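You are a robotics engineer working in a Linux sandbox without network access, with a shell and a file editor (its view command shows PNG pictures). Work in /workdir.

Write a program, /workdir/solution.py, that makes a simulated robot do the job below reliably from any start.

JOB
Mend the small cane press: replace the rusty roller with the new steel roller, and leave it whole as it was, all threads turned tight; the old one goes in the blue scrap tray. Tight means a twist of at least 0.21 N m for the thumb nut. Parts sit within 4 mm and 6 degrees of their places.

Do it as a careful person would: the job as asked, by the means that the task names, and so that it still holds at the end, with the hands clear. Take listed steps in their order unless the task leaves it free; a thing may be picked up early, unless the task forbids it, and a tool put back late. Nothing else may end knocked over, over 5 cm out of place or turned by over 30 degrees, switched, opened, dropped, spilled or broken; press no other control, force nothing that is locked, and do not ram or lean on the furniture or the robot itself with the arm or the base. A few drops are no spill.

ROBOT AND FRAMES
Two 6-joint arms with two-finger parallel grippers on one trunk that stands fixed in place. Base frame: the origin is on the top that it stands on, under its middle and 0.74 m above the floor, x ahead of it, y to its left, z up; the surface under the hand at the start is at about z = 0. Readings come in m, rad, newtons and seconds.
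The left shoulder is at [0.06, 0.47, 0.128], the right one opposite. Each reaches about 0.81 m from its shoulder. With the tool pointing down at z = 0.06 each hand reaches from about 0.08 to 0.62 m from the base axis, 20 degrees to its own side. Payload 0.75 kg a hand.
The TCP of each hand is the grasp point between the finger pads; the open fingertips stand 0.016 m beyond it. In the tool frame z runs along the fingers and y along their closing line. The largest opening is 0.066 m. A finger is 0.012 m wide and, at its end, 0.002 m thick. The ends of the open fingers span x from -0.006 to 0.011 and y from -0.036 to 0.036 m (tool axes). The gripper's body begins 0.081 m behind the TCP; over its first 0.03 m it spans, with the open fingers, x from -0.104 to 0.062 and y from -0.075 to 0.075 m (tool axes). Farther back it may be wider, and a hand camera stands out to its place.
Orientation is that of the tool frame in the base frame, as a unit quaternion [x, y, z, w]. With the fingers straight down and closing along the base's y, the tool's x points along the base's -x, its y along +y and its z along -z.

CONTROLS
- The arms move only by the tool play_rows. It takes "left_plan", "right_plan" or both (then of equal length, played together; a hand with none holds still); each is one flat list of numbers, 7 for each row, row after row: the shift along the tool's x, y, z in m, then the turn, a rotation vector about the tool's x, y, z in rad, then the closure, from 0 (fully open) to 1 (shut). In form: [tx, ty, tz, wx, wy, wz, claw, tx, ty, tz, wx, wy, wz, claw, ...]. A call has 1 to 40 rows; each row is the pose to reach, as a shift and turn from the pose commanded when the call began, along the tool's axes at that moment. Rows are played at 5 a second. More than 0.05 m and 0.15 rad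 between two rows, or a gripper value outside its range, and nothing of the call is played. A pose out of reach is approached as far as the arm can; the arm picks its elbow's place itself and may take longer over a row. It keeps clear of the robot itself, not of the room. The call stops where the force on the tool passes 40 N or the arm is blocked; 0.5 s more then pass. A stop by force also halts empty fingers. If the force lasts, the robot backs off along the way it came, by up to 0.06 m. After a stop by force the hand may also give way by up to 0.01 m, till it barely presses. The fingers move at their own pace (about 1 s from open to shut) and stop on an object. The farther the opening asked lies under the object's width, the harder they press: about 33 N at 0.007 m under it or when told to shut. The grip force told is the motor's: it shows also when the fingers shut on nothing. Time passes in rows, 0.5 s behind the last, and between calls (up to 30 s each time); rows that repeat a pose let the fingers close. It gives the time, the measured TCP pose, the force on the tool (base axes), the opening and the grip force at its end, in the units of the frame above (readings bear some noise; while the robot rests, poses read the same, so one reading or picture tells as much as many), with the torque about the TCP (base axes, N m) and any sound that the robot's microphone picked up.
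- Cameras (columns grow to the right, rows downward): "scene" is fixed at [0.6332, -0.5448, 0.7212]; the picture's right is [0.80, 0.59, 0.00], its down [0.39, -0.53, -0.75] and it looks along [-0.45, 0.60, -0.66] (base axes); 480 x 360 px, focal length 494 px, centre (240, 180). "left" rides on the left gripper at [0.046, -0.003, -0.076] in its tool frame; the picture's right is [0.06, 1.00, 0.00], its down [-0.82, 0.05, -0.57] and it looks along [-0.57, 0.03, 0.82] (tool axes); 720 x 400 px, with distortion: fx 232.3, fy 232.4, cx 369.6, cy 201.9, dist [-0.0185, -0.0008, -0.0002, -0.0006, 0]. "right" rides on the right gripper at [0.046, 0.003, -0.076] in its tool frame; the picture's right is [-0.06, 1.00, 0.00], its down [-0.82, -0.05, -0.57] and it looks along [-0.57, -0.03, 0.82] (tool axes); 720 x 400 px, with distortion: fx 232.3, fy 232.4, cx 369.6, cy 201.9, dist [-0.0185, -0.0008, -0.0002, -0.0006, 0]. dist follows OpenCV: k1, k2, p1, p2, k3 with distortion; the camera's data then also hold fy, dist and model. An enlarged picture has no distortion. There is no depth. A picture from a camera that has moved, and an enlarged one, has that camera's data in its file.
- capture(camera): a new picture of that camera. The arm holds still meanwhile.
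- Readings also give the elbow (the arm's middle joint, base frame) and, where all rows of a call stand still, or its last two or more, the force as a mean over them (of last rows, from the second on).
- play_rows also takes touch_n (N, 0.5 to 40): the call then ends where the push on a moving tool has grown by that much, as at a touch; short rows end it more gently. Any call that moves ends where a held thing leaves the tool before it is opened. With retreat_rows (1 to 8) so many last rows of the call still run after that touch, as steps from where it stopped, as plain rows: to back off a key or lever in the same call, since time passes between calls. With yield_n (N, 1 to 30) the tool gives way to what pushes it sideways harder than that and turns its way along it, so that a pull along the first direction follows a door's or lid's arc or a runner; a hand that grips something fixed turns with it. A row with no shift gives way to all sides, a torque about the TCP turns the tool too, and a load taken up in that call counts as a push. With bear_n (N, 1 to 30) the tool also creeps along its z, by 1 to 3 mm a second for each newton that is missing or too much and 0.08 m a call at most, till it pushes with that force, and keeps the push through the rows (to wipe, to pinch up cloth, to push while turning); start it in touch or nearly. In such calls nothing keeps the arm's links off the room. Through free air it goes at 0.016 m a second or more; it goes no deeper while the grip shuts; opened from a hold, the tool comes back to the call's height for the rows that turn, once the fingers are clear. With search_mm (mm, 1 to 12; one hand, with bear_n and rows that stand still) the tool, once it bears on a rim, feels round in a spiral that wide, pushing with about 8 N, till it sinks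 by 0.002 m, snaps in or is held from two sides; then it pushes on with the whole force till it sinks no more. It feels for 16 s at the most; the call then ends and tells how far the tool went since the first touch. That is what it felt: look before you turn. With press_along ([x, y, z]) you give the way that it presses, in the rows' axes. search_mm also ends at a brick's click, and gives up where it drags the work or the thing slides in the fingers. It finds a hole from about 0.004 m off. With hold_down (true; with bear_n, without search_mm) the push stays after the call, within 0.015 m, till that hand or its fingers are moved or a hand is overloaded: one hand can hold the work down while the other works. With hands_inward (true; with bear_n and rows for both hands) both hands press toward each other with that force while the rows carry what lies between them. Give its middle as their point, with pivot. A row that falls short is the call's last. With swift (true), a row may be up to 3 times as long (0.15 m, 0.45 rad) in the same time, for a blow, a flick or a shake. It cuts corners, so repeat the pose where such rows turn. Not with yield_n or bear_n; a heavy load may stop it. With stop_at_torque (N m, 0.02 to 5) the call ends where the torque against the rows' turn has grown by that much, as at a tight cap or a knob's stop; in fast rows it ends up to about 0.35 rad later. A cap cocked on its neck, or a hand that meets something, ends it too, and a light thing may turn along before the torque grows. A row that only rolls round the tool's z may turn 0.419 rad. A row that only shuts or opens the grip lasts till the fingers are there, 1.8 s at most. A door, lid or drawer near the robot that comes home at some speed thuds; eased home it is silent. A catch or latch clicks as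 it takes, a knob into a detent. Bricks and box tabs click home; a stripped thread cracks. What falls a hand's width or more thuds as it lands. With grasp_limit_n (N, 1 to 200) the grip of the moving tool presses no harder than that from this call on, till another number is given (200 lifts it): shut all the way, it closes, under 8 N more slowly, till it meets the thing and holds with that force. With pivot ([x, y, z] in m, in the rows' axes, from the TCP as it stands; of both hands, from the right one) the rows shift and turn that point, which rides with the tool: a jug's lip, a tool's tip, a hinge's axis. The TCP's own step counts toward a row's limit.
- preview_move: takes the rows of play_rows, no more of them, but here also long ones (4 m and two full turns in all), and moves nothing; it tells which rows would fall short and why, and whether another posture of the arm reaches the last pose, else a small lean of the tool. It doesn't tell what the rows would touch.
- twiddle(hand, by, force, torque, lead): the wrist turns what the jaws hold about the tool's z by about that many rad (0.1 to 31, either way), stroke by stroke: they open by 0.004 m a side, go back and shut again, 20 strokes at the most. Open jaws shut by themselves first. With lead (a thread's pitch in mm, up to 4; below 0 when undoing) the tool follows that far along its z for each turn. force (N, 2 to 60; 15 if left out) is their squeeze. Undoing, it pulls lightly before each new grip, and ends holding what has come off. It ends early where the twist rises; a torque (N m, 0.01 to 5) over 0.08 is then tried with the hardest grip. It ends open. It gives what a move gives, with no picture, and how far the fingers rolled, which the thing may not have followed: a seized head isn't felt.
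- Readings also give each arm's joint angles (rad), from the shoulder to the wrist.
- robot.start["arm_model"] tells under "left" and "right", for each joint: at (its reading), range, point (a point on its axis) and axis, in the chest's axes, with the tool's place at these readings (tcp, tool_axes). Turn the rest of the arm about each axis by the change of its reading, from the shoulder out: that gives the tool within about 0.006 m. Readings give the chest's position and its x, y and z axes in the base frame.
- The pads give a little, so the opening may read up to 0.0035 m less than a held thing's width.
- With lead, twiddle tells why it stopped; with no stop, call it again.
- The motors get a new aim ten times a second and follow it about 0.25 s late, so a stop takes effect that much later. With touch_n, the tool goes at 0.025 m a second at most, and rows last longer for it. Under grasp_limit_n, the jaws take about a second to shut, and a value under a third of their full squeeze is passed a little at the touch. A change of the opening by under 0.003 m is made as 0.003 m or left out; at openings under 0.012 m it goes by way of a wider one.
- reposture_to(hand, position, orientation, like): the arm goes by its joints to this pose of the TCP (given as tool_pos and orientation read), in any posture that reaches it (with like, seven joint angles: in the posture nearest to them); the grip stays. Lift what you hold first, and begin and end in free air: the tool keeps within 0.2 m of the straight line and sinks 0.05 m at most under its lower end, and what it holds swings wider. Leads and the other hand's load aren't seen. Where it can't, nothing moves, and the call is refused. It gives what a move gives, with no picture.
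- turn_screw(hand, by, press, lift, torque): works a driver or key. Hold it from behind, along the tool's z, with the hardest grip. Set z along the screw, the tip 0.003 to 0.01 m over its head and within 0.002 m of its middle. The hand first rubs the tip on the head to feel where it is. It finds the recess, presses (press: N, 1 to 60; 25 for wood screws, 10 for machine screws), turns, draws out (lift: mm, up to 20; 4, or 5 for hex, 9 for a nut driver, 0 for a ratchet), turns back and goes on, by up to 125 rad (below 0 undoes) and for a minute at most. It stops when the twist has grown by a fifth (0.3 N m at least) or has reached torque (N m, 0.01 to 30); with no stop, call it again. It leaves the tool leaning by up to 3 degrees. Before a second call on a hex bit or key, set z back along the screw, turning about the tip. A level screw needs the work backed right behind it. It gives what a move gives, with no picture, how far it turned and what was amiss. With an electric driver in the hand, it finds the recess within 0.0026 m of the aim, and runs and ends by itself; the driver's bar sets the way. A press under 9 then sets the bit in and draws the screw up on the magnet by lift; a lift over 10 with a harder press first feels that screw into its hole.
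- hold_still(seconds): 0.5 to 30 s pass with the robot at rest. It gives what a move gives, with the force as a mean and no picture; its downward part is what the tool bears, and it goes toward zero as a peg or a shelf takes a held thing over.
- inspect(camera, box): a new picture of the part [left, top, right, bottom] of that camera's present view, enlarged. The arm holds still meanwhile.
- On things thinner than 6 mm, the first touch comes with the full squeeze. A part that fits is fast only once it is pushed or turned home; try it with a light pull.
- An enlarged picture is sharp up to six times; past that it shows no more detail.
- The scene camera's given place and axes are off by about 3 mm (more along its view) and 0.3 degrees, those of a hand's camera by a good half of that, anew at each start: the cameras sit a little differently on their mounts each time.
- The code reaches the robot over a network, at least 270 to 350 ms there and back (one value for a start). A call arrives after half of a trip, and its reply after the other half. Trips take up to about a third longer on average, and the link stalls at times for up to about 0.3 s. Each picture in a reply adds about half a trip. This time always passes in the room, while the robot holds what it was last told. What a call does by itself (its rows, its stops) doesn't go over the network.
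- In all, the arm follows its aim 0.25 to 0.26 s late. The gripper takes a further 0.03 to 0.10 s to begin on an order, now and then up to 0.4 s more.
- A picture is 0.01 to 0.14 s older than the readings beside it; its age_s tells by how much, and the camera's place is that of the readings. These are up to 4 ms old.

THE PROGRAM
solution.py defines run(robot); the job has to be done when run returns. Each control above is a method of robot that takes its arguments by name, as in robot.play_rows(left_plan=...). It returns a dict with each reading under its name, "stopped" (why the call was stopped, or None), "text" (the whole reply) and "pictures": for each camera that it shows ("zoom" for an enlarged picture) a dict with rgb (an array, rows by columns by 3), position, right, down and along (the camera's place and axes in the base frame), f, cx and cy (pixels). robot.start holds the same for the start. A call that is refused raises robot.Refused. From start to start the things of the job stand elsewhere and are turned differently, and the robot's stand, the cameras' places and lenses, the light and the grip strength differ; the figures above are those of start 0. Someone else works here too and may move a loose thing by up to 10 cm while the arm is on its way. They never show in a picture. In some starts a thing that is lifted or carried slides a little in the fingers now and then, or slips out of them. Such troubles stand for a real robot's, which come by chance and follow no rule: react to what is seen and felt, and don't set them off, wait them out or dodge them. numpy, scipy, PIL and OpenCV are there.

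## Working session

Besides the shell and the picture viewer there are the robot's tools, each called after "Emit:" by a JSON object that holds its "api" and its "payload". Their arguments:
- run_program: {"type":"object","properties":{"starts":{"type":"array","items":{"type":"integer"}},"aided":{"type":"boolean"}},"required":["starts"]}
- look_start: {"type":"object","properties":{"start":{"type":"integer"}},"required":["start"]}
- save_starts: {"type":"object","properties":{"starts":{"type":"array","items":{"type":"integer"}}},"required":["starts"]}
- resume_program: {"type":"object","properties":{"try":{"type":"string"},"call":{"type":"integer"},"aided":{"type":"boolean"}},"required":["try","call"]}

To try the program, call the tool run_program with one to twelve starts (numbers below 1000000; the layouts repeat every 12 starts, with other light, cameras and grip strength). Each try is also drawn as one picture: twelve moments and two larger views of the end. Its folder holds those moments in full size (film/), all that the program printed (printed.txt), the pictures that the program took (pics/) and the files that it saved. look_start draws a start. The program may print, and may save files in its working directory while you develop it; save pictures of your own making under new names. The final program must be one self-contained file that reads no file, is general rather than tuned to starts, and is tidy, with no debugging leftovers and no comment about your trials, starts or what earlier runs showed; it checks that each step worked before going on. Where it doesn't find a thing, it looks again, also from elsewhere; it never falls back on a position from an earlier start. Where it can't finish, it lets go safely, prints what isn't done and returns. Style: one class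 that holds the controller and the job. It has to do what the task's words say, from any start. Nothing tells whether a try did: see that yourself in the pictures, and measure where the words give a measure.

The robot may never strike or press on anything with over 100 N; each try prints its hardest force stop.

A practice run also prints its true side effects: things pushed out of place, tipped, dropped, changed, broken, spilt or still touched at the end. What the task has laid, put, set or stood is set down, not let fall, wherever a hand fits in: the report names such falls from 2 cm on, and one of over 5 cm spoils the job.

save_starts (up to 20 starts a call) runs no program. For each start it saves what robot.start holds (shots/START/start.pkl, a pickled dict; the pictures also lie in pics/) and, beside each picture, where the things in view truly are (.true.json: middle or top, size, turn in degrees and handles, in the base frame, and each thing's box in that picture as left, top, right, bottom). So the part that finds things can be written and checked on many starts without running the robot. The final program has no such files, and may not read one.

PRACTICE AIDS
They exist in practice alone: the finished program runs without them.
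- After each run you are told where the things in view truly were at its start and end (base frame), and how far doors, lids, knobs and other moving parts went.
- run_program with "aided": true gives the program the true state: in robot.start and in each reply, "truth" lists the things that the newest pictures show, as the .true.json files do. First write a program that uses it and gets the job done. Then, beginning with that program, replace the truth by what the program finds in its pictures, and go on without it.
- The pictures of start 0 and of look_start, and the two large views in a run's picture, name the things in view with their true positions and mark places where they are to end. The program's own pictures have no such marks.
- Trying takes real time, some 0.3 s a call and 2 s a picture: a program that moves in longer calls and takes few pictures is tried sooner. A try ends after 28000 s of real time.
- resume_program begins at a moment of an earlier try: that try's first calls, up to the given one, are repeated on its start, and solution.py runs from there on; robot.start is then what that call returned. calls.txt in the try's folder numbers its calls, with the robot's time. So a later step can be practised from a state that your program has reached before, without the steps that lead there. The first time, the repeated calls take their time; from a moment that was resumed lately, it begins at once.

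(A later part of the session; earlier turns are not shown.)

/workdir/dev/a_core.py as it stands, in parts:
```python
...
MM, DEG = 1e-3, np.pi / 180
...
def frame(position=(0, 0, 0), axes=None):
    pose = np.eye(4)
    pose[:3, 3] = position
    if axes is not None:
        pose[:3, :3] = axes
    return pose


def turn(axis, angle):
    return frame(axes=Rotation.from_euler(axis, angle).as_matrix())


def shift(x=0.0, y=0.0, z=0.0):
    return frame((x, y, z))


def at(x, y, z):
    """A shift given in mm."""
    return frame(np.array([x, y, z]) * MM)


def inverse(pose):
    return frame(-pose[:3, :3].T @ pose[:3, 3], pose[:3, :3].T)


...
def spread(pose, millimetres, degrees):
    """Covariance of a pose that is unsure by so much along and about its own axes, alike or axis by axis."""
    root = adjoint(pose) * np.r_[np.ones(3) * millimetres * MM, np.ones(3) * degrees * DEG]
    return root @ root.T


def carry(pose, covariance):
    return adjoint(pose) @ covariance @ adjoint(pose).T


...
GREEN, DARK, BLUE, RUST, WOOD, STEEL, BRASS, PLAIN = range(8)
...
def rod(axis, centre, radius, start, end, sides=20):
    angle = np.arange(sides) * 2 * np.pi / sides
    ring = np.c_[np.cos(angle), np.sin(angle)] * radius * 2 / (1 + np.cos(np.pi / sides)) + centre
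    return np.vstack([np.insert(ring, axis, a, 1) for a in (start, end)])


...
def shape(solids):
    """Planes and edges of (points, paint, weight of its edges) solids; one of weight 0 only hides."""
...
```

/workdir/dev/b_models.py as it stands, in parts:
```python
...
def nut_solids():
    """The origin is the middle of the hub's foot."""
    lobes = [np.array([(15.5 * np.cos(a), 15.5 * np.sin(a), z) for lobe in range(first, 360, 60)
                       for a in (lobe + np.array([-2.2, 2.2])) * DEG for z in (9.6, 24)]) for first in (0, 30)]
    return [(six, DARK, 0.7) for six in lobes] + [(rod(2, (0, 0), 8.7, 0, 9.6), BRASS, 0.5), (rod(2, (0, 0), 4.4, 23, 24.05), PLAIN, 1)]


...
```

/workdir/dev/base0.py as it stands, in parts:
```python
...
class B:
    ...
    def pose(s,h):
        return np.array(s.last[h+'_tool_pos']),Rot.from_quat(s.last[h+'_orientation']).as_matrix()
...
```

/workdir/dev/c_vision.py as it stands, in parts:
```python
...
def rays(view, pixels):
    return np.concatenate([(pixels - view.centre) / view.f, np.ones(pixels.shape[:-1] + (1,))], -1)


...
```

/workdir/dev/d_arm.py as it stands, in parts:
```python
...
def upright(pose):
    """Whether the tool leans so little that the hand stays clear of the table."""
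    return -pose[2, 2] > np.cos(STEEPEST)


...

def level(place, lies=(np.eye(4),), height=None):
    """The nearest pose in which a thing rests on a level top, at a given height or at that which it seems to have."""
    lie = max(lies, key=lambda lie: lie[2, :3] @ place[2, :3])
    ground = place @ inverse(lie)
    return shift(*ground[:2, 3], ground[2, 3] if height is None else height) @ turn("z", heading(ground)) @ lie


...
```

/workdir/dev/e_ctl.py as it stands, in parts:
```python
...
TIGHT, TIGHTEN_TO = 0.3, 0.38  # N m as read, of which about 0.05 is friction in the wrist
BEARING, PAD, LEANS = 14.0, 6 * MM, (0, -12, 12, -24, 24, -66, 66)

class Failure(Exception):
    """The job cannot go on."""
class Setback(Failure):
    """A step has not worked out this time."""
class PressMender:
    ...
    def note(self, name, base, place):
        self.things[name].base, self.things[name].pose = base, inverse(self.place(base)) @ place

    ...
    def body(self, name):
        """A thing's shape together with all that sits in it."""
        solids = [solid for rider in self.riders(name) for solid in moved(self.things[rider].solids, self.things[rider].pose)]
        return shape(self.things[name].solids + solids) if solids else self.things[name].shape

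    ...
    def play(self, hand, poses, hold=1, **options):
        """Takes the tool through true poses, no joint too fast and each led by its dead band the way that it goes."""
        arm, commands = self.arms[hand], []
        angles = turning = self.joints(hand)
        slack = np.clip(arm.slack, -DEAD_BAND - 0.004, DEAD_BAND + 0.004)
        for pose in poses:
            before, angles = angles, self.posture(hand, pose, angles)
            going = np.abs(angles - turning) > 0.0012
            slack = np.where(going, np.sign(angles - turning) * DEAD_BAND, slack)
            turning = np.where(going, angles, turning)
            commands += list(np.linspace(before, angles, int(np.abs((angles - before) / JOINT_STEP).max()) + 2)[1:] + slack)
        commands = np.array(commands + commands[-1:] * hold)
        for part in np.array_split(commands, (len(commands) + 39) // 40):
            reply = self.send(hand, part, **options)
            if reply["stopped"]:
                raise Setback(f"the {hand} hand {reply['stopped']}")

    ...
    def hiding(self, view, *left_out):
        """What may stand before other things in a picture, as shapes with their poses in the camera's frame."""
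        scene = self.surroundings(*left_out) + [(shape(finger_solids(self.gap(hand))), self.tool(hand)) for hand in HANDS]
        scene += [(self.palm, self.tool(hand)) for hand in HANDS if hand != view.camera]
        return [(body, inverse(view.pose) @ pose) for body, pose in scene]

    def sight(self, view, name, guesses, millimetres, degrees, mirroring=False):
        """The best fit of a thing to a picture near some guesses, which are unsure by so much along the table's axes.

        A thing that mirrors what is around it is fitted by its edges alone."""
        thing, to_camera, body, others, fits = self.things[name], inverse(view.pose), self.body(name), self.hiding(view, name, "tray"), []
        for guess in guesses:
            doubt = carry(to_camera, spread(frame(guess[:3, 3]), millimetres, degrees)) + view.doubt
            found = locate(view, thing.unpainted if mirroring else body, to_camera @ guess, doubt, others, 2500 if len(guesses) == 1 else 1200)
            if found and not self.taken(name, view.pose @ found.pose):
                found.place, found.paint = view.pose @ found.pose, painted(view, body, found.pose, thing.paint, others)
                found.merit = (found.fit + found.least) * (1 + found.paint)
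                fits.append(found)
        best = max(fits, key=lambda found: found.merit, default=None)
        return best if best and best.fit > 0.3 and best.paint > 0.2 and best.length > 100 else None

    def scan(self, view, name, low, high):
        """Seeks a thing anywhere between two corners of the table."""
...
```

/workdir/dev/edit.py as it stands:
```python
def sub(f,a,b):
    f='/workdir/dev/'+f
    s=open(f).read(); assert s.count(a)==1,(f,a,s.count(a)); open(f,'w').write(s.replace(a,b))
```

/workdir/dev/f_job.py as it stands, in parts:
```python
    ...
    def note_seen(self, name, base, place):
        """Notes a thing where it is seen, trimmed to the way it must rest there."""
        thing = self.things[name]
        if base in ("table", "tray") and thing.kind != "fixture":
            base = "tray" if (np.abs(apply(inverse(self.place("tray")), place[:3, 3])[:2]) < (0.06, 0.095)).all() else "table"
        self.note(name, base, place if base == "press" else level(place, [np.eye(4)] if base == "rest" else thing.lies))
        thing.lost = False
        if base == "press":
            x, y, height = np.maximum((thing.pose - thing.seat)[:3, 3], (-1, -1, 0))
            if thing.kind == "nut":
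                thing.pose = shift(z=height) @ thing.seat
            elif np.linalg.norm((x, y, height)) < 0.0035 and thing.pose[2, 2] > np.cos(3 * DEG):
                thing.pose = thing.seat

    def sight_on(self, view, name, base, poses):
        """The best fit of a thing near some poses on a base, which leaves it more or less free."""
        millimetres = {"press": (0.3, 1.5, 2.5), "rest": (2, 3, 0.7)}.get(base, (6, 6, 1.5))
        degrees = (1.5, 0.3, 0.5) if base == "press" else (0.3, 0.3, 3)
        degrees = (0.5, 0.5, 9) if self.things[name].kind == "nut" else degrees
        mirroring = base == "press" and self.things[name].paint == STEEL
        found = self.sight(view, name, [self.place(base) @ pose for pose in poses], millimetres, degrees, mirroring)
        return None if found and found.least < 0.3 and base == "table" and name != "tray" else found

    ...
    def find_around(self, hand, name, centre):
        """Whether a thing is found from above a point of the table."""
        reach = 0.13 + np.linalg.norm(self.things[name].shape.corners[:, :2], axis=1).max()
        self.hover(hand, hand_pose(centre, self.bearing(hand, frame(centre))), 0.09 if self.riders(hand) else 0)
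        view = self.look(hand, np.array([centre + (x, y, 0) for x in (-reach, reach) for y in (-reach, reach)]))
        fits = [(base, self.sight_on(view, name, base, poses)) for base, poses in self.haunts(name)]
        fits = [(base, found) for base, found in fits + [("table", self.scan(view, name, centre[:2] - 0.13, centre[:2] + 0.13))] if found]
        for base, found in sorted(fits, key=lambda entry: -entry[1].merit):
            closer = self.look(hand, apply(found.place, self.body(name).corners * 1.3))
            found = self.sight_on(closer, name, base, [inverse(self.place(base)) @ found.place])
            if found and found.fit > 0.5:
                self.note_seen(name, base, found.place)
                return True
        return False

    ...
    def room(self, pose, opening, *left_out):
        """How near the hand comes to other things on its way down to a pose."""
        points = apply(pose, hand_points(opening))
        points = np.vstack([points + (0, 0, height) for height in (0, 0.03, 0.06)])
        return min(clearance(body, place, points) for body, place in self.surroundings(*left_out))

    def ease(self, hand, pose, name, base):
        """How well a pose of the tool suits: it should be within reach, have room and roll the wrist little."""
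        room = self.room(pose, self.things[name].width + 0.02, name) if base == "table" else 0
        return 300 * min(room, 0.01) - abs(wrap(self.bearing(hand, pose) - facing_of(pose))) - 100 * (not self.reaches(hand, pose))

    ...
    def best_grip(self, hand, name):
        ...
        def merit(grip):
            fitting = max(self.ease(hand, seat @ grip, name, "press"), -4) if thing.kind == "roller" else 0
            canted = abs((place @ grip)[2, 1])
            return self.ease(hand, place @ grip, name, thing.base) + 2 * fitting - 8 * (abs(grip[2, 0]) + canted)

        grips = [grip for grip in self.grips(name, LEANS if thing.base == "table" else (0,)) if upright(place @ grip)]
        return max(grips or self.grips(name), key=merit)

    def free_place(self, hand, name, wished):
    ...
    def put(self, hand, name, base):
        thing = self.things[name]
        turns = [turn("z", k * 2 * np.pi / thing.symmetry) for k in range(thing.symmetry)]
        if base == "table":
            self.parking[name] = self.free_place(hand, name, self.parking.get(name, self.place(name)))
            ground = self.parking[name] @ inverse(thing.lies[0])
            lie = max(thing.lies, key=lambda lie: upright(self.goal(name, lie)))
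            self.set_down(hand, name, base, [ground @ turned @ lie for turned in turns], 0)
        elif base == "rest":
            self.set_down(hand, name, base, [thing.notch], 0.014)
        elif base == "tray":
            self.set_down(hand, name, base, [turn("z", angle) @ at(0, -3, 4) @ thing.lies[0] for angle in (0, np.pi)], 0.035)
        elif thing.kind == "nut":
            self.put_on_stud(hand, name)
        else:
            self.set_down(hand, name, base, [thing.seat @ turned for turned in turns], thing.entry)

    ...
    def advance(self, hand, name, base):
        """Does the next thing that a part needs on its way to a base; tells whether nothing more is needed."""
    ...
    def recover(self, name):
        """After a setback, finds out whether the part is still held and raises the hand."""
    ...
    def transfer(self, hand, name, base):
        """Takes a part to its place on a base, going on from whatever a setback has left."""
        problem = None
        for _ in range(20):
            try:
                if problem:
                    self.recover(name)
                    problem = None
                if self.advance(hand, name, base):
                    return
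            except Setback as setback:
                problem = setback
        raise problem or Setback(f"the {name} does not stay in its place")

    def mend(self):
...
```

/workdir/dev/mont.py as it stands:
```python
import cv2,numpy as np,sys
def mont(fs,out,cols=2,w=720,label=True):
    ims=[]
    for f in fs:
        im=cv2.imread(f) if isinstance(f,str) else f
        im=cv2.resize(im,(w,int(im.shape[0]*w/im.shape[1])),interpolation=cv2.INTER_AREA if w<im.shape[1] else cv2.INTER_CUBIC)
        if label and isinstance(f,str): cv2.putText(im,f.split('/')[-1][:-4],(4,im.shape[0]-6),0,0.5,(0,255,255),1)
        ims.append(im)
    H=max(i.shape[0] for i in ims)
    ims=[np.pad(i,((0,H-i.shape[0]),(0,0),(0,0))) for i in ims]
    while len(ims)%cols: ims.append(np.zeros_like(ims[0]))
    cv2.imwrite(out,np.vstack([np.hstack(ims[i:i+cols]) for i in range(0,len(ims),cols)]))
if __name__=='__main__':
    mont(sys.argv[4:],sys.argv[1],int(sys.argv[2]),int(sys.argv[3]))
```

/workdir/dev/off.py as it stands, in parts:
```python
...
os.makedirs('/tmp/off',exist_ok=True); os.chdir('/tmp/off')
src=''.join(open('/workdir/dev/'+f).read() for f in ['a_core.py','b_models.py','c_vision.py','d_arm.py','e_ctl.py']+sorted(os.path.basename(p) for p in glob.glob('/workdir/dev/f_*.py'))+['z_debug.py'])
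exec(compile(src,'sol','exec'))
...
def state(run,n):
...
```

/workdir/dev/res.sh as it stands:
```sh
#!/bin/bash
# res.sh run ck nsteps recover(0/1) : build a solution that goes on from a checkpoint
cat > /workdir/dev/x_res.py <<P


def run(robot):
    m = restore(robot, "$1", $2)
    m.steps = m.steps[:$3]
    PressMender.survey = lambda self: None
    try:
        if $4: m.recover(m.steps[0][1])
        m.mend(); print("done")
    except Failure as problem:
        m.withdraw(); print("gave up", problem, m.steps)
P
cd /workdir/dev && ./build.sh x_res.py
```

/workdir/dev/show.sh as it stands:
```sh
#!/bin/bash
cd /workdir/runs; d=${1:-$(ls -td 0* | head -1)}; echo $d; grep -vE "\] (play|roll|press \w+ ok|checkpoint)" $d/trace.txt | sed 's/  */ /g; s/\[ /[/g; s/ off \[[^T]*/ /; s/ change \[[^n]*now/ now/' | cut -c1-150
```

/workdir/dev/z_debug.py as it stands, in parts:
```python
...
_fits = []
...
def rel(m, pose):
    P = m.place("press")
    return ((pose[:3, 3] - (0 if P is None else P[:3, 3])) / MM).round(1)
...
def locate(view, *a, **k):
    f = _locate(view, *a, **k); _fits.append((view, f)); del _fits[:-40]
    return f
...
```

View /tmp/a.png

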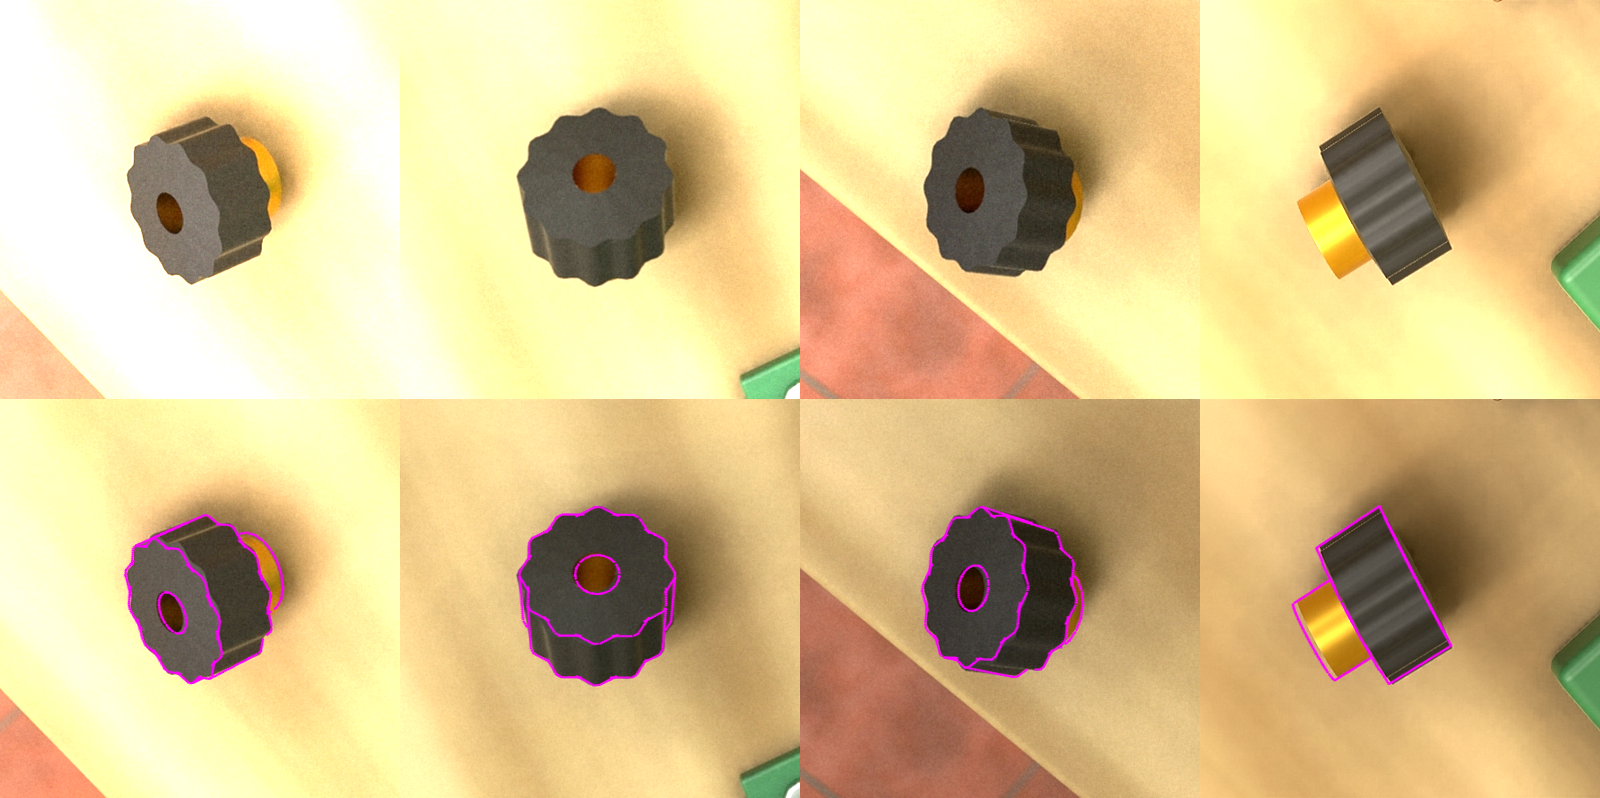

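```bash
cd /workdir/dev; cat > _e.py <<'E'
from edit import sub
sub('e_ctl.py', '''        thing, to_camera, body, others, fits = self.things[name], inverse(view.pose), self.body(name), self.hiding(view, name, "tray"), []
        for guess in guesses:
            doubt = carry(to_camera, spread(frame(guess[:3, 3]), millimetres, degrees)) + view.doubt
            found = locate(view, thing.unpainted if mirroring else body, to_camera @ guess, doubt, others, 2500 if len(guesses) == 1 else 1200)
''', '''        thing, body, others, fits = self.things[name], self.body(name), self.hiding(view, name, "tray"), []
        to_camera, tries, spin = inverse(view.pose), 2500 if len(guesses) == 1 else 1200, 9 if thing.kind == "nut" else 0
        for guess in guesses:
            doubt = spread(frame(guess[:3, 3]), millimetres, degrees) + spread(guess, 0, (0, 0, spin))
            doubt = carry(to_camera, doubt) + view.doubt
            found = locate(view, thing.unpainted if mirroring else body, to_camera @ guess, doubt, others, tries)
''')
sub('f_job.py', '''        degrees = (0.5, 0.5, 9) if self.things[name].kind == "nut" else degrees
''', '')
sub('f_job.py', '''        self.note(name, base, place if base == "press" else level(place, [np.eye(4)] if base == "rest" else thing.lies))
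''', '''        if base != "press" and place[2, 2] > np.cos(15 * DEG):
            place = level(place, np.eye(4) if base == "rest" else thing.lies[0])
        self.note(name, base, place)
''')
sub('d_arm.py', '''def level(place, lies=(np.eye(4),), height=None):
    """The nearest pose in which a thing rests on a level top, at a given height or at that which it seems to have."""
    lie = max(lies, key=lambda lie: lie[2, :3] @ place[2, :3])
''', '''def level(place, lie=np.eye(4), height=None):
    """The nearest pose in which a thing has its lie on a level top, at a given height or at that which it seems to have."""
''')
E
python3 _e.py && cat > t32.py <<'E'
from off import *
import off
off.trace=lambda *a:None
S=[]
for s,n,name in ((25,546,'front nut'),(26,557,'front nut'),(29,566,'front nut'),(33,554,'front nut'),(28,561,'front nut')):
    m,v=state(f'024_start{s}',n); c=m.place(name)[:3,3]
    f=m.scan(v,name,c[:2]-0.13,c[:2]+0.13); m2,v2=state(f'024_start{s}',n+1); S.append((m2,v2,f.place))
def solids(r,z0,R=15.5,hole=4.4,w=2.2):
    lobes = [np.array([(R * np.cos(a), R * np.sin(a), z) for lobe in range(first, 360, 60)
                       for a in (lobe + np.array([-w, w])) * DEG for z in (z0, 24)]) for first in (0, 30)]
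    return [(six, DARK, 0.7) for six in lobes] + [(rod(2, (0, 0), r, 0, z0), BRASS, 0.5), (rod(2, (0, 0), hole, 23, 24.05), PLAIN, 1)]
for p in ((8.7,9.6),(8,9),(8,9.6),(8,8.6),(8,9,15.5,4.1),(8,9,15.7,4.2),(8,9,15.3,4.1),(8,9,15.6,4.2,1.5)):
    out=[]
    for m,v,P in S:
        t=m.things['front nut']; t.shape=shape(solids(*p)); g=m.sight_on(v,'front nut','table',[P]) or off._fits[-1][1]
        out.append('%.2f/%.1f'%(g.fit,(g.place@at(0,0,12))[2,3]*1000))
    print(p,out)
E
OMP_NUM_THREADS=1 python3 t32.py 2>&1 | tail -12 | cut -c1-150
```

```text
(8.7, 9.6) ['0.61/14.2', '0.64/14.8', '0.59/14.9', '0.57/19.3', '0.75/13.8']
(8, 9) ['0.42/13.6', '0.62/13.8', '0.52/16.4', '0.57/20.2', '0.69/13.0']
(8, 9.6) ['0.64/14.3', '0.66/14.9', '0.62/15.5', '0.56/18.6', '0.76/13.8']
(8, 8.6) ['0.47/13.0', '0.53/13.5', '0.47/15.3', '0.54/20.6', '0.66/12.4']
(8, 9, 15.5, 4.1) ['0.43/13.0', '0.62/14.0', '0.46/14.9', '0.51/17.4', '0.68/13.0']
(8, 9, 15.7, 4.2) ['0.44/13.0', '0.54/11.9', '0.53/15.0', '0.64/18.6', '0.72/10.5']
(8, 9, 15.3, 4.1) ['0.46/14.8', '0.63/16.0', '0.54/16.0', '0.55/17.2', '0.64/15.4']
(8, 9, 15.6, 4.2, 1.5) ['0.44/12.8', '0.62/13.7', '0.56/15.9', '0.15/16.2', '0.68/12.7']
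```

```bash
cd /workdir/dev; python3 - <<'E'
from edit import sub
sub('b_models.py','rod(2, (0, 0), 8.7, 0, 9.6)','rod(2, (0, 0), 8, 0, 9.6)')
E
ls ../runs/024_start33/ck5[3-6]*; ./res.sh 024_start33 548 1 1 && echo built
```

```text
../runs/024_start33/ck534.pkl
../runs/024_start33/ck548.pkl
built
```

Emit:
{"api": "resume_program", "payload": {"try": "024_start33", "call": 548, "aided": true}}

```text
start 33: the program ran to its end; ended at 1622 s after 205 calls; force stops 20, the hardest at 48 N; side effects: none; picture: runs/025_start33/film.png
truly, at the start (base frame, m): new steel roller middle [0.222, -0.238, 0.036], turned 83.0 degrees; dark top roller middle [0.22, -0.047, 0.116], turned 90.0 degrees; press bridge middle [0.22, -0.05, 0.15], turned 90.0 degrees; thumb nut middle [0.244, -0.108, 0.162], turned 90.0 degrees; thumb nut middle [0.196, 0.008, 0.162], turned 90.0 degrees; rusty roller middle [0.22, -0.047, 0.066], turned 90.0 degrees; blue scrap tray inside top [0.122, 0.238, 0.004], turned 89.0 degrees; roller rest middle [0.144, -0.234, 0.021], turned 83.0 degrees; blue scrap tray middle [0.122, 0.238, 0.018], turned 89.0 degrees
truly, at the end (base frame, m): new steel roller middle [0.22, -0.046, 0.066], turned 90.0 degrees; dark top roller middle [0.22, -0.047, 0.116], turned 90.0 degrees; press bridge middle [0.22, -0.049, 0.15], turned 90.0 degrees; thumb nut middle [0.298, -0.175, 0.016], turned 77.0 degrees; thumb nut middle [0.325, 0.073, 0.012], turned 60.0 degrees; rusty roller middle [0.122, 0.234, 0.027], turned 89.0 degrees; blue scrap tray inside top [0.122, 0.238, 0.004], turned 89.0 degrees; roller rest middle [0.143, -0.237, 0.021], turned 83.0 degrees; blue scrap tray middle [0.122, 0.238, 0.018], turned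 89.0 degrees
gave up the right hand stopped in row 11 (right hand): the force on the tool passed its limit at 43 N (the readings are from after the stop); the commanded pose is now the measured one [('right', 'front nut', 'press')]
```

```bash
cd /workdir/dev; ./show.sh 025_start33 | head -24; grep -E "\] play" ../runs/025_start33/trace.txt | head -16 | cut -c1-190; ls ../runs/025_start33 | head -30
```

```text
025_start33
[554] sight right front nut REJECTED fit 0.10 least 0.03 paint 0.02 len 119 at [23.6 -57.7 151.4] yaw -0.7 T[78 -125 16]/77/90 T[105 123 12]/60/0
[554] sight right front nut fit 0.69 least 0.63 paint 0.99 len 146 at [57.2 -120.9 15.6] yaw 76.5 T[78 -125 16]/77/90 T[105 123 12]/60/0
[555] sight right front nut REJECTED fit 0.28 least 0.27 paint 0.98 len 547 at [56.2 -120.4 16. ] yaw 76.3 T[78 -125 16]/77/90 T[105 123 12]/60/0
[557] sight right front nut none T[78 -125 16]/77/90 T[105 123 12]/60/0
[557] sight right front nut fit 0.87 least 0.86 paint 0.98 len 144 at [57.1 -120.7 15.6] yaw 76.4 T[78 -125 16]/77/90 T[105 123 12]/60/0
[558] sight right front nut REJECTED fit 0.27 least 0.13 paint 0.97 len 553 at [55.9 -123.1 24.3] yaw 76.5 T[78 -125 16]/77/90 T[105 123 12]/60/0
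[560] sight right front nut none T[78 -125 16]/77/90 T[105 123 12]/60/0
[560] sight right front nut REJECTED fit 0.49 least 0.46 paint 0.77 len 92 at [60.1 -137.4 15.6] yaw 139.2 T[78 -125 16]/77/90 T[105 123 12]/60/0
[562] sight right front nut none T[78 -125 16]/77/90 T[105 123 12]/60/0
[562] sight right front nut fit 0.38 least 0.37 paint 0.93 len 113 at [98.5 103.8 6. ] yaw 158.1 T[78 -125 16]/77/90 T[105 123 12]/60/0
[563] sight right front nut none T[78 -125 16]/77/90 T[105 123 12]/60/0
[565] sight right front nut none T[78 -125 16]/77/90 T[105 123 12]/60/0
[565] sight right front nut REJECTED fit 0.05 least 0.03 paint 0.01 len 64 at [92.9 -219.2 15.5] yaw 100.1 T[78 -125 16]/77/90 T[105 123 12]/60/0
[567] sight right front nut REJECTED fit 0.14 least 0.09 paint 0.03 len 471 at [23.8 -56.9 154.7] yaw -3.3 T[78 -125 16]/77/90 T[105 123 12]/60/0
[567] sight right front nut fit 0.38 least 0.34 paint 0.92 len 115 at [-41.6 180.4 15.6] yaw 85.9 T[78 -125 16]/77/90 T[105 123 12]/60/0
[568] sight right front nut REJECTED fit 0.15 least 0.08 paint 0.94 len 300 at [-40.7 178.8 15.7] yaw 88.3 T[78 -125 16]/77/90 T[105 123 12]/60/0
[570] sight right front nut none T[78 -125 16]/77/90 T[105 123 12]/60/0
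[570] sight right front nut REJECTED fit 0.28 least 0.12 paint 0.99 len 119 at [-131.2 -312. 15.5] yaw -0.6 T[78 -125 16]/77/90 T[105 123 12]/60/0
[574] sight left front nut none T[78 -125 16]/77/90 T[105 123 12]/60/0
[574] sight left front nut REJECTED fit 0.34 least 0.30 paint 0.88 len 125 at [95.3 147.3 15.5] yaw 17.9 T[78 -125 16]/77/90 T[105 123 12]/60/0
[576] sight left front nut none T[78 -125 16]/77/90 T[105 123 12]/60/0
[576] sight left front nut fit 0.42 least 0.27 paint 0.90 len 187 at [-42.7 131.4 15.6] yaw 86.3 T[78 -125 16]/77/90 T[105 123 12]/60/0
[577] sight left front nut REJECTED fit 0.12 least 0.10 paint 0.98 len 524 at [-40.1 131.1 16.8] yaw 86.4 T[78 -125 16]/77/90 T[105 123 12]/60/0
[551] play right 14 to [ 105.  -132.5  210. ] miss [-0.9 -0.5  0.2] [-0.1  0.1 -0. ] F [-0.8, -0.8, -6.6] gap 41.6 at [ 105.9 -131.9  209.8]
[552] play right 2 to [ 105.9 -131.9  235. ] miss [0.5 0.  0.8] [-0.  -0.2 -0.1] F [-6.3, -7.4, -6.4] gap 41.6 at [ 105.6 -132.3  234.2]
[553] play right 3 to [  77.6 -161.3  235. ] miss [-0.5 -0.5 -5. ] [-0.1 -0.5 -0.2] F [8.0, 7.7, 5.2] gap 41.6 at [  78.3 -161.3  240. ]
[556] play right 1 to [  69.8 -164.5  235. ] miss [-0.  -1.5 -0.2] [-0.1 -0.3  0.5] F [7.8, 7.8, 5.8] gap 41.6 at [  71.  -165.5  235.2]
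[559] play right 6 to [ -76.5 -172.5  235. ] miss [-1.4 -0.7 -1.8] [ 0.1 -0.1  0.5] F [3.7, 8.4, 3.7] gap 41.6 at [ -75.4 -171.4  236.8]
[561] play right 10 to [ 77.2  10.3 235. ] miss [-0.1  0.5  6.8] [-0.2 -0.5 -0.1] F [-8.9, -16.9, -9.3] gap 41.6 at [ 76.8  10.6 228.2]
[564] play right 14 to [  59.7 -330.3  235. ] miss [ 1.7 -0.3 -1.7] [-0.7 -0.9  0.2] F [8.4, 4.1, 3.7] gap 41.6 at [  58.3 -331.2  236.7]
[566] play right 15 to [-71.8   6.2 235. ] miss [-0.6  0.7  6.5] [ 0.2  1.2 -0.2] F [-2.2, -12.8, -6.8] gap 41.6 at [-72.4   6.9 228.5]
[569] play right 15 to [ -90.4 -344.3  235. ] miss [ 2.5 -0.4 -0.8] [-1.  -1.7 -0.2] F [1.7, 5.3, 3.7] gap 41.6 at [ -91.8 -346.5  235.8]
[571] play right 9 to [  56.5 -504.7  260. ] miss [-1.6 -0.2  6.5] [-1.6 -0.5  0.2] F [-6.8, 3.3, -6.5] gap 41.6 at [  56.7 -503.1  253.5]
[573] play left 21 to [ 77.2  80.3 235. ] miss [-2.3  1.6  2.2] [-0.9 -1.   0.2] F [-10.3, 19.5, -10.9] gap 59.2 at [ 79.6  79.1 232.8]
[575] play left 7 to [-71.8  84.4 235. ] miss [-0.8  0.6  0.5] [-0.8 -0.  -0.3] F [5.2, -16.4, 7.0] gap 59.2 at [-71.   83.8 234.5]
[578] play left 9 to [ 69.8 255.1 235. ] miss [ 1.   2.7 -4.3] [-0.  -0.8 -0.1] F [7.0, -9.9, 5.7] gap 59.2 at [ 71.2 257.6 239.3]
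[580] play left 6 to [-76.5 263.1 235. ] miss [ 0.7 -0.3 -1.9] [-0.1 -0.5 -0.3] F [3.7, -7.6, 3.8] gap 59.2 at [-77.1 263.7 236.9]
[582] play left 9 to [ 59.7 420.9 235. ] miss [ 0.2 -0.5  4.7] [0.6 0.9 0. ] F [-7.2, 2.1, -5.9] gap 59.2 at [ 59.3 420.6 230.3]
[584] play left 7 to [-90.4 434.9 235. ] miss [ 0.4 -0.9 -3.1] [-0.6 -2.   0.1] F [5.4, -3.5, 5.0] gap 59.2 at [-91.3 434.6 238.1]
calls.txt
ck597.pkl
ck605.pkl
ck613.pkl
ck621.pkl
ck629.pkl
ck637.pkl
ck645.pkl
ck653.pkl
ck661.pkl
ck669.pkl
ck677.pkl
ck685.pkl
ck693.pkl
ck701.pkl
ck709.pkl
ck717.pkl
ck725.pkl
ck733.pkl
ck741.pkl
ck749.pkl
film
film.png
pics
printed.txt
s554_001_frontnut_09.jpg
s554_002_frontnut_68.jpg
s555_003_frontnut_27.jpg
s557_004_frontnut.jpg
s557_005_frontnut_86.jpg
```

```bash
cd /workdir/dev; ./show.sh 025_start33 | sed -n 25,46p; grep -E "\] play" ../runs/025_start33/trace.txt | sed -n 17,30p | cut -c1-190; cd ../runs/025_start33; python3 ../../dev/mont.py /tmp/b.png 3 500 s554_002* s555_003* s558* s562_*_38.jpg s567_*_38.jpg s577* && echo made
```

```text
[579] sight left front nut none T[78 -125 16]/77/90 T[105 123 12]/60/0
[579] sight left front nut REJECTED fit 0.47 least 0.34 paint 0.89 len 70 at [95.8 137.5 15.4] yaw 37.2 T[78 -125 16]/77/90 T[105 123 12]/60/0
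[581] sight left front nut none T[78 -125 16]/77/90 T[105 123 12]/60/0
[581] sight left front nut REJECTED fit 0.30 least 0.22 paint 0.28 len 125 at [-177.6 223.2 15.5] yaw 83.5 T[78 -125 16]/77/90 T[105 123 12]/60/0
[583] sight left front nut none T[78 -125 16]/77/90 T[105 123 12]/60/0
[583] sight left front nut REJECTED fit 0.20 least 0.18 paint 0.01 len 42 at [170.9 470.4 15.5] yaw 160.7 T[78 -125 16]/77/90 T[105 123 12]/60/0
[585] sight left front nut none T[78 -125 16]/77/90 T[105 123 12]/60/0
[585] sight left front nut fit 0.31 least 0.30 paint 0.78 len 149 at [-40.1 401.3 15.5] yaw -40.7 T[78 -125 16]/77/90 T[105 123 12]/60/0
[586] sight left front nut REJECTED fit 0.18 least 0.14 paint 0.61 len 508 at [-36.5 398.6 20.3] yaw -39.5 T[78 -125 16]/77/90 T[105 123 12]/60/0
[589] sight right front nut none T[78 -125 16]/77/90 T[105 123 12]/60/0
[589] sight right front nut fit 0.77 least 0.70 paint 0.99 len 145 at [57.1 -120.6 15.7] yaw 76.9 T[78 -125 16]/77/90 T[105 123 12]/60/0
[590] sight right front nut REJECTED fit 0.26 least 0.15 paint 0.98 len 577 at [55.8 -122.8 23.9] yaw 76.4 T[78 -125 16]/77/90 T[105 123 12]/60/0
[592] sight right front nut none T[78 -125 16]/77/90 T[105 123 12]/60/0
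[592] sight right front nut fit 0.77 least 0.73 paint 0.98 len 138 at [89.6 -129. 15.6] yaw -104.4 T[78 -125 16]/77/90 T[105 123 12]/60/0
[593] sight right front nut fit 0.62 least 0.62 paint 0.97 len 447 at [89.3 -130. 20.4] yaw -103.9 T[78 -125 16]/77/90 T[105 123 12]/60/0
[596] sight right front nut fit 0.47 least 0.37 paint 0.95 len 605 at [88.1 -128.2 19.2] yaw -103.5 T[78 -125 16]/77/90 T[105 123 12]/60/0
[597] * play_rows t=1281 ['stops so far: 1, the hardest at 45 N', 'stopped in row 10 (right hand): the force on the tool passed its limit at 45 N (the
[597] SETBACK the right hand stopped in row 10 (right hand): the force on the tool passed its limit at 45 N (the readings are from after the stop); th
[598] * play_rows t=1283 ['stops so far: 1, the hardest at 45 N']
[599] * play_rows t=1284 ['stops so far: 1, the hardest at 45 N']
[600] * play_rows t=1288 ['stops so far: 1, the hardest at 45 N']
[601] * play_rows t=1290 ['stops so far: 1, the hardest at 45 N']
[587] play left 9 to [ 56.5 595.3 260. ] miss [-0.4  1.1  5.7] [ 1.3 -0.   0.2] F [-6.7, -3.0, -6.7] gap 59.2 at [ 57.6 594.9 254.3]
[588] play right 14 to [  77.6 -161.3  235. ] miss [2.  3.7 5.6] [ 1.4  0.7 -0.6] F [-5.3, -7.6, -5.9] gap 41.6 at [  73.5 -160.2  229.4]
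[591] play right 1 to [  69.8 -164.5  235. ] miss [-0.3 -1.9 -1.9] [ 0.1 -0.2  0.5] F [6.9, 9.3, 3.2] gap 41.6 at [  71.4 -165.5  236.9]
[595] play right 10 to [  31.3 -117.2  235. ] miss [-0.7  1.6  1.6] [ 0.3  0.  -0.1] F [-4.9, -8.9, -6.0] gap 51.6 at [  32.3 -115.8  233.4]
[597] play right 9 to [  69.4 -122.6   74.5] miss [-15.4   2.  -22.7] [-2.9 -1.   1.7] F [0.5, 1.4, 0.8] gap 51.6 at [  75.9 -116.4  100.6]
[600] play right 14 to [  76.  -116.4  210. ] miss [ 1.7 -0.3  3.1] [ 0.5 -0.1 -0.4] F [0.9, -0.1, -5.3] gap 63.6 at [  75.6 -117.2  206.5]
[602] play right 2 to [  75.3 -116.5  235. ] miss [0.1 0.7 0. ] [0.  0.1 0.2] F [0.9, -0.7, -5.7] gap 51.6 at [  75.4 -115.8  234.8]
[603] play right 5 to [  29.9 -116.8  235. ] miss [-0.   0.4 -2.1] [-0.4 -0.2 -0.3] F [5.5, 10.2, 4.9] gap 51.6 at [  29.9 -116.5  237.1]
[605] play right 9 to [  70.1 -122.3   73.1] miss [-14.2  -0.2 -24.7] [-3.4 -0.1  1.2] F [0.7, 2.8, -0.5] gap 51.6 at [  74.4 -116.8  100.7]
[608] play right 14 to [  74.5 -116.9  210. ] miss [ 2.2 -0.2  3. ] [ 0.3  0.1 -0.3] F [1.3, 0.5, -7.2] gap 63.6 at [  73.6 -117.5  206.5]
[610] play right 2 to [  73.7 -117.4  235. ] miss [0.4 0.3 0.4] [-0.1 -0.   0. ] F [-0.5, 0.1, -6.0] gap 51.6 at [  73.6 -117.1  234.4]
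[611] play right 5 to [  30.5 -116.9  235. ] miss [-0.5  0.7 -3.4] [-0.2 -0.2 -0.1] F [6.3, 11.7, 5.4] gap 51.6 at [  31.1 -116.3  238.4]
[613] play right 9 to [  70.5 -122.5   72.3] miss [-13.4  -1.7 -25.6] [-3.4  0.2  1.6] F [0.3, 0.6, -0.6] gap 51.6 at [  73.3 -118.   100.7]
[616] play right 14 to [  73.7 -118.1  210. ] miss [1.9 0.  3.2] [ 0.6  0.  -0.3] F [1.5, -0.5, -6.2] gap 63.6 at [  73.2 -118.6  206.3]
made
```

View /tmp/b.png

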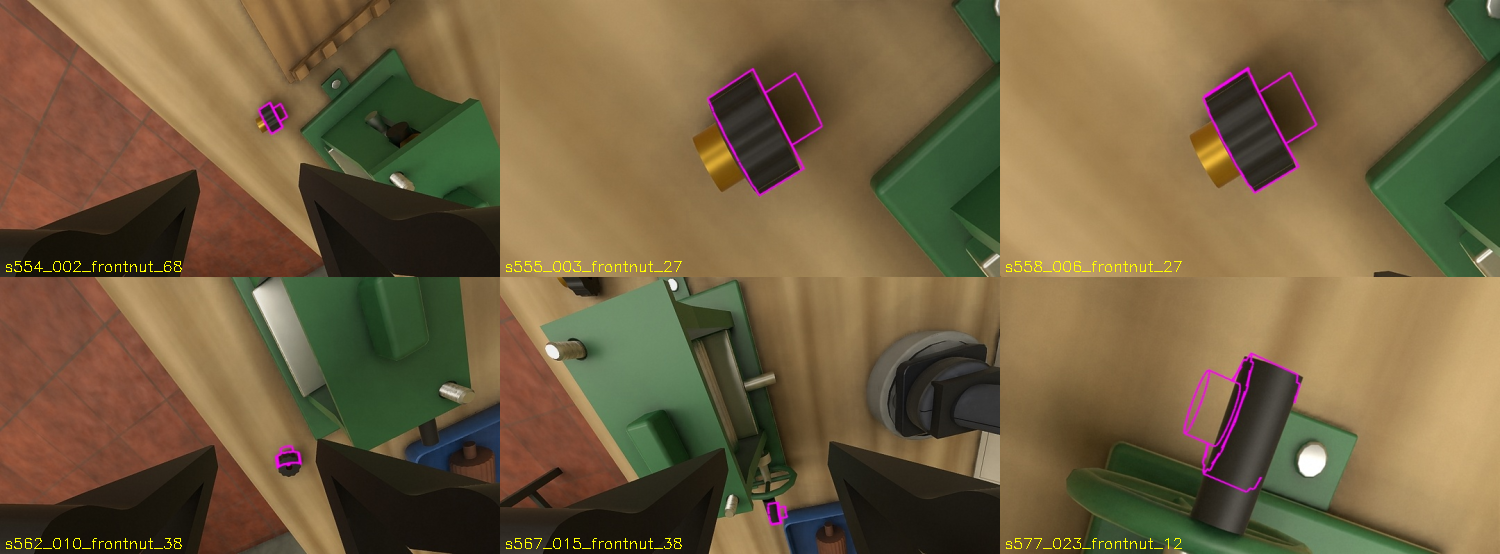

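View /workdir/runs/025_start33/film.png

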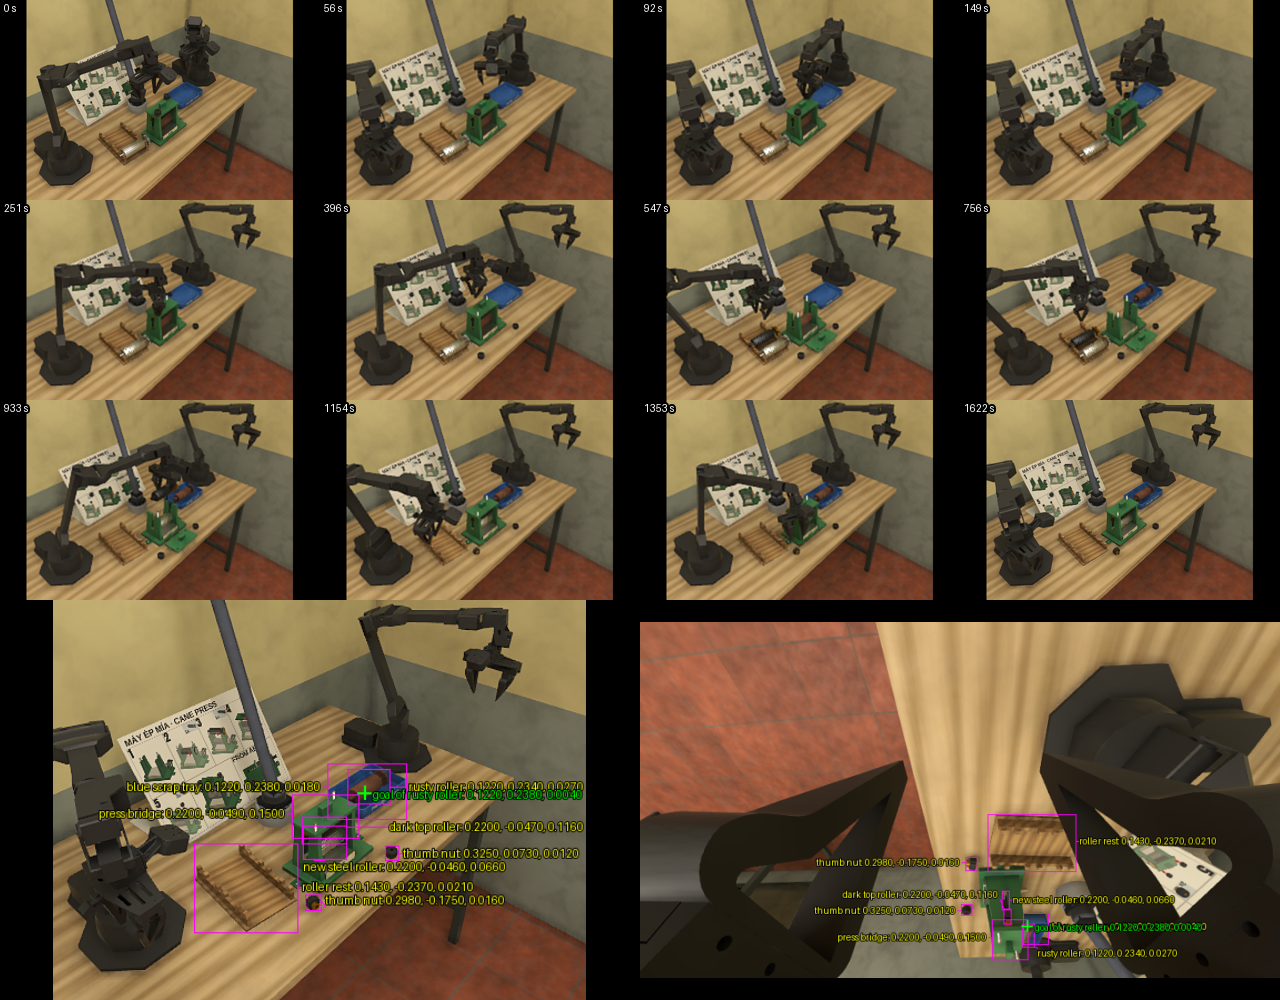

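```bash
cd /workdir/dev; cat > _e.py <<'E'
from edit import sub
sub('e_ctl.py', '''BEARING, PAD, LEANS = 14.0, 6 * MM, (0, -12, 12, -24, 24, -66, 66)''', '''BEARING, PAD, LEANS = 14.0, 6 * MM, (0, -12, 12, -24, 24, -48, 48, -66, 66, -90, 90)''')
sub('e_ctl.py', '''raise Setback(f"the {hand} hand {reply['stopped']}")''', '''raise Setback(f"the {hand} hand was stopped on its way")''')
sub('f_job.py', '''            found = self.sight_on(closer, name, base, [inverse(self.place(base)) @ found.place])
''', '''            if base == "table":
                found = self.scan(closer, name, found.place[:2, 3] - 0.04, found.place[:2, 3] + 0.04) or found
            found = self.sight_on(closer, name, base, [inverse(self.place(base)) @ found.place])
''')
sub('f_job.py', '''            canted = abs((place @ grip)[2, 1])
            return self.ease(hand, place @ grip, name, thing.base) + 2 * fitting - 8 * (abs(grip[2, 0]) + canted)

        grips = [grip for grip in self.grips(name, LEANS if thing.base == "table" else (0,)) if upright(place @ grip)]
        return max(grips or self.grips(name), key=merit)
''', '''            leaning, canted = np.arccos(np.clip(-grip[2, 2], -1, 1)), abs((place @ grip)[2, 1])
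            return self.ease(hand, place @ grip, name, thing.base) + 2 * fitting - 8 * (leaning + canted)

        grips = self.grips(name)
        if thing.base == "table":
            grips = [grip for grip in self.grips(name, LEANS)
                     if upright(place @ grip) and self.room(place @ grip, thing.width + 0.02, name) > -0.002]
        if not grips:
            thing.lost = True
            raise Setback(f"there is no room to grip the {name}")
        return max(grips, key=merit)
''')
sub('f_job.py', '''        problem = None
        for _ in range(20):
            try:
                if problem:
                    self.recover(name)
                    problem = None
                if self.advance(hand, name, base):
                    return
            except Setback as setback:
                problem = setback
        raise problem or Setback(f"the {name} does not stay in its place")
''', '''        setbacks, upset = [], False
        for _ in range(24):
            try:
                if upset:
                    self.recover(name)
                upset = False
                if self.advance(hand, name, base):
                    return
            except Setback as setback:
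                setbacks.append(str(setback))
                upset = True
                if setbacks.count(setbacks[-1]) == 5:
                    raise
        raise Failure(f"the {name} does not get to the {base}")
''')
E
python3 _e.py && cat > t33.py <<'E'
from off import *
import off,time
off.trace=lambda *a:None
for run,n,name in [('025_start33',n,'front nut') for n in (555,558,590,593,568,577,586)]+[('024_start%d'%s,n,'front nut') for s,n in ((25,547),(26,558),(29,567),(33,555),(28,562))]:
    m,v=state(run,n); t=time.time()
    d=rays(v,v.size/2)@v.pose[:3,:3].T; c=v.pose[:3,3]+d*(0.012-v.pose[2,3])/d[2]
    f=m.scan(v,name,c[:2]-0.03,c[:2]+0.05); g=f and m.sight_on(v,name,'table',[f.place])
    print(run,n,'%.0fs'%(time.time()-t),g and ('fit %.2f tilt %.0f'%(g.fit,np.degrees(np.arccos(min(1,g.place[2,2])))),rel(m,g.place@at(0,0,12))))
E
OMP_NUM_THREADS=1 python3 t33.py 2>&1 | tail -14 | cut -c1-150
```

```text
025_start33 555 3s ('fit 0.71 tilt 90', array([  78.2, -126.1,   15.7]))
025_start33 558 2s ('fit 0.84 tilt 90', array([  78. , -126.1,   15.7]))
025_start33 590 3s ('fit 0.80 tilt 90', array([  78.1, -125.5,   15.9]))
025_start33 593 3s ('fit 0.75 tilt 90', array([  77.9, -126. ,   15.8]))
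025_start33 568 1s None
025_start33 577 0s None
025_start33 586 3s None
024_start25 547 5s ('fit 0.65 tilt 48', array([ 112.9, -136.2,   14.4]))
024_start26 558 5s ('fit 0.63 tilt 48', array([  24.2, -156.8,   14.8]))
024_start29 567 5s ('fit 0.65 tilt 48', array([ 140.5, -208.9,   15.7]))
024_start33 555 5s None
024_start28 562 5s ('fit 0.76 tilt 0', array([ 123.2, -125.4,   14.1]))
```

```bash
cd /workdir/dev; cat > t34.py <<'E'
from off import *
import off,time
m,v=state('024_start33',555); name='front nut'
d=rays(v,v.size/2)@v.pose[:3,:3].T; c=v.pose[:3,3]+d*(0.012-v.pose[2,3])/d[2]
for o in (0,0.01,0.012):
    f=m.scan(v,name,c[:2]-0.04+o,c[:2]+0.04+o)
    for _,g in off._fits:
        if g: P=v.pose@g.pose; print('   %.2f tilt %.0f yaw %.0f'%(g.fit,np.degrees(np.arccos(min(1,P[2,2]))),np.degrees(np.arctan2(P[1,2],P[0,2]))),rel(m,P@at(0,0,12)))
    g=f and m.sight_on(v,name,'table',[f.place])
E
OMP_NUM_THREADS=1 python3 t34.py 2>&1 | cut -c1-120
```

```text
sight right front nut  fit 0.45 least 0.38 paint 0.99 len 529 at [  89.6 -129.3   16.4] yaw -103.8  T[  78 -125   16]/77
   0.22 tilt 90 yaw -13 [  67.7 -123.2   15.9]
   0.45 tilt 90 yaw 166 [  77.9 -126.4   16.4]
   0.11 tilt 48 yaw -105 [  68.4 -120.5   14.3]
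   0.16 tilt 48 yaw -16 [  64.  -123.1   14.2]
   0.13 tilt 48 yaw 119 [  72.4 -127.9   17.4]
   0.15 tilt 48 yaw -168 [  70.4 -123.4   14. ]
   0.10 tilt 90 yaw -55 [  72.1 -122.2   15.9]
   0.13 tilt 49 yaw 39 [  70.3 -128.    17.2]
sight right front nut  fit 0.58 least 0.54 paint 0.98 len 580 at [  89.4 -130.    18.7] yaw -103.9 off [0.7 2.4 0. ] [-0
sight right front nut  fit 0.61 least 0.56 paint 0.99 len 573 at [  89.9 -128.    14.8] yaw -103.7  T[  78 -125   16]/77
   0.36 tilt 89 yaw -14 [  68.3 -124.4   18.9]
   0.61 tilt 90 yaw 166 [  78.3 -125.1   14.8]
   0.17 tilt 48 yaw -16 [  64.  -123.1   14.1]
   0.15 tilt 48 yaw -168 [  70.4 -123.4   14. ]
   0.12 tilt 48 yaw -106 [  68.5 -120.5   14.2]
   0.18 tilt 48 yaw 120 [  73.  -127.7   16.5]
   0.12 tilt 0 yaw 155 [  66.7 -123.5   12. ]
   0.11 tilt 90 yaw -55 [  72.5 -122.7   17.1]
sight right front nut REJECTED fit 0.15 least 0.13 paint 0.98 len 545 at [  89.1 -129.6   15.4] yaw -103.8 off [1.7 0.7 
sight right front nut  fit 0.49 least 0.42 paint 0.99 len 525 at [  89.6 -129.1   15.9] yaw -103.7  T[  78 -125   16]/77
   0.44 tilt 90 yaw -14 [  68.7 -123.9   15.8]
   0.49 tilt 90 yaw 166 [  78.  -126.3   16. ]
   0.16 tilt 48 yaw -17 [  64.  -123.1   14.3]
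   0.12 tilt 49 yaw 119 [  72.5 -128.3   18.1]
   0.10 tilt 48 yaw -108 [  72.4 -121.7   14.6]
   0.16 tilt 0 yaw -99 [  67.3 -124.8   12. ]
   0.37 tilt 86 yaw -15 [  68.5 -124.4   18.9]
   0.12 tilt 48 yaw -151 [  70.2 -122.5   15.1]
sight right front nut  fit 0.61 least 0.55 paint 0.98 len 585 at [  89.4 -130.1   19.6] yaw -103.8 off [0.9 3.7 0. ] [-0
```

```bash
cd /workdir/dev; cat > t35.py <<'E'
from off import *
import off,time
off.trace=lambda *a:None
name='front nut'; rng=np.random.default_rng(0)
sp=off.spread
for run,n in [('025_start33',n) for n in (555,558,590,593,596)]+[('024_start33',555)]:
    m,v=state(run,n); P=shift(*(m.place('press')[:3,3]+np.array([89.6,-128.8,15.5])*MM))@turn('z',-103.8*DEG)@turn('x',90*DEG)
    row=[]
    for spin in (9,0):
        off.spread=lambda pose,mm,deg: sp(pose,mm,(0,0,spin) if mm==0 else deg)
        out=[]
        for k in range(5):
            g=m.sight_on(v,name,'table',[shift(*rng.normal(size=3)*(1,1,1)*MM)@P@turn('z',k*6*DEG)]) or off._fits[-1][1]
            out.append('%.2f/%.0f'%(g.fit,(v.pose@g.pose)[2,3]*1000))
        row.append(' '.join(out))
    print(n,' | '.join(row))
E
OMP_NUM_THREADS=1 python3 t35.py 2>&1 | cut -c1-140
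```

```text
555 0.78/16 0.76/16 0.80/15 0.70/17 0.75/15 | 0.72/15 0.73/15 0.73/16 0.69/15 0.78/16
558 0.84/15 0.86/16 0.83/17 0.82/18 0.85/16 | 0.88/18 0.88/16 0.81/16 0.81/16 0.86/15
590 0.75/18 0.73/15 0.76/17 0.72/17 0.79/18 | 0.77/17 0.76/16 0.70/15 0.69/16 0.80/17
593 0.75/15 0.86/17 0.80/15 0.75/17 0.83/17 | 0.81/16 0.78/15 0.74/16 0.75/17 0.83/17
596 0.63/19 0.64/18 0.64/18 0.63/18 0.58/16 | 0.50/17 0.48/16 0.64/18 0.47/14 0.45/17
555 0.52/15 0.57/18 0.54/20 0.65/19 0.63/19 | 0.64/14 0.25/16 0.58/18 0.47/14 0.46/18
```

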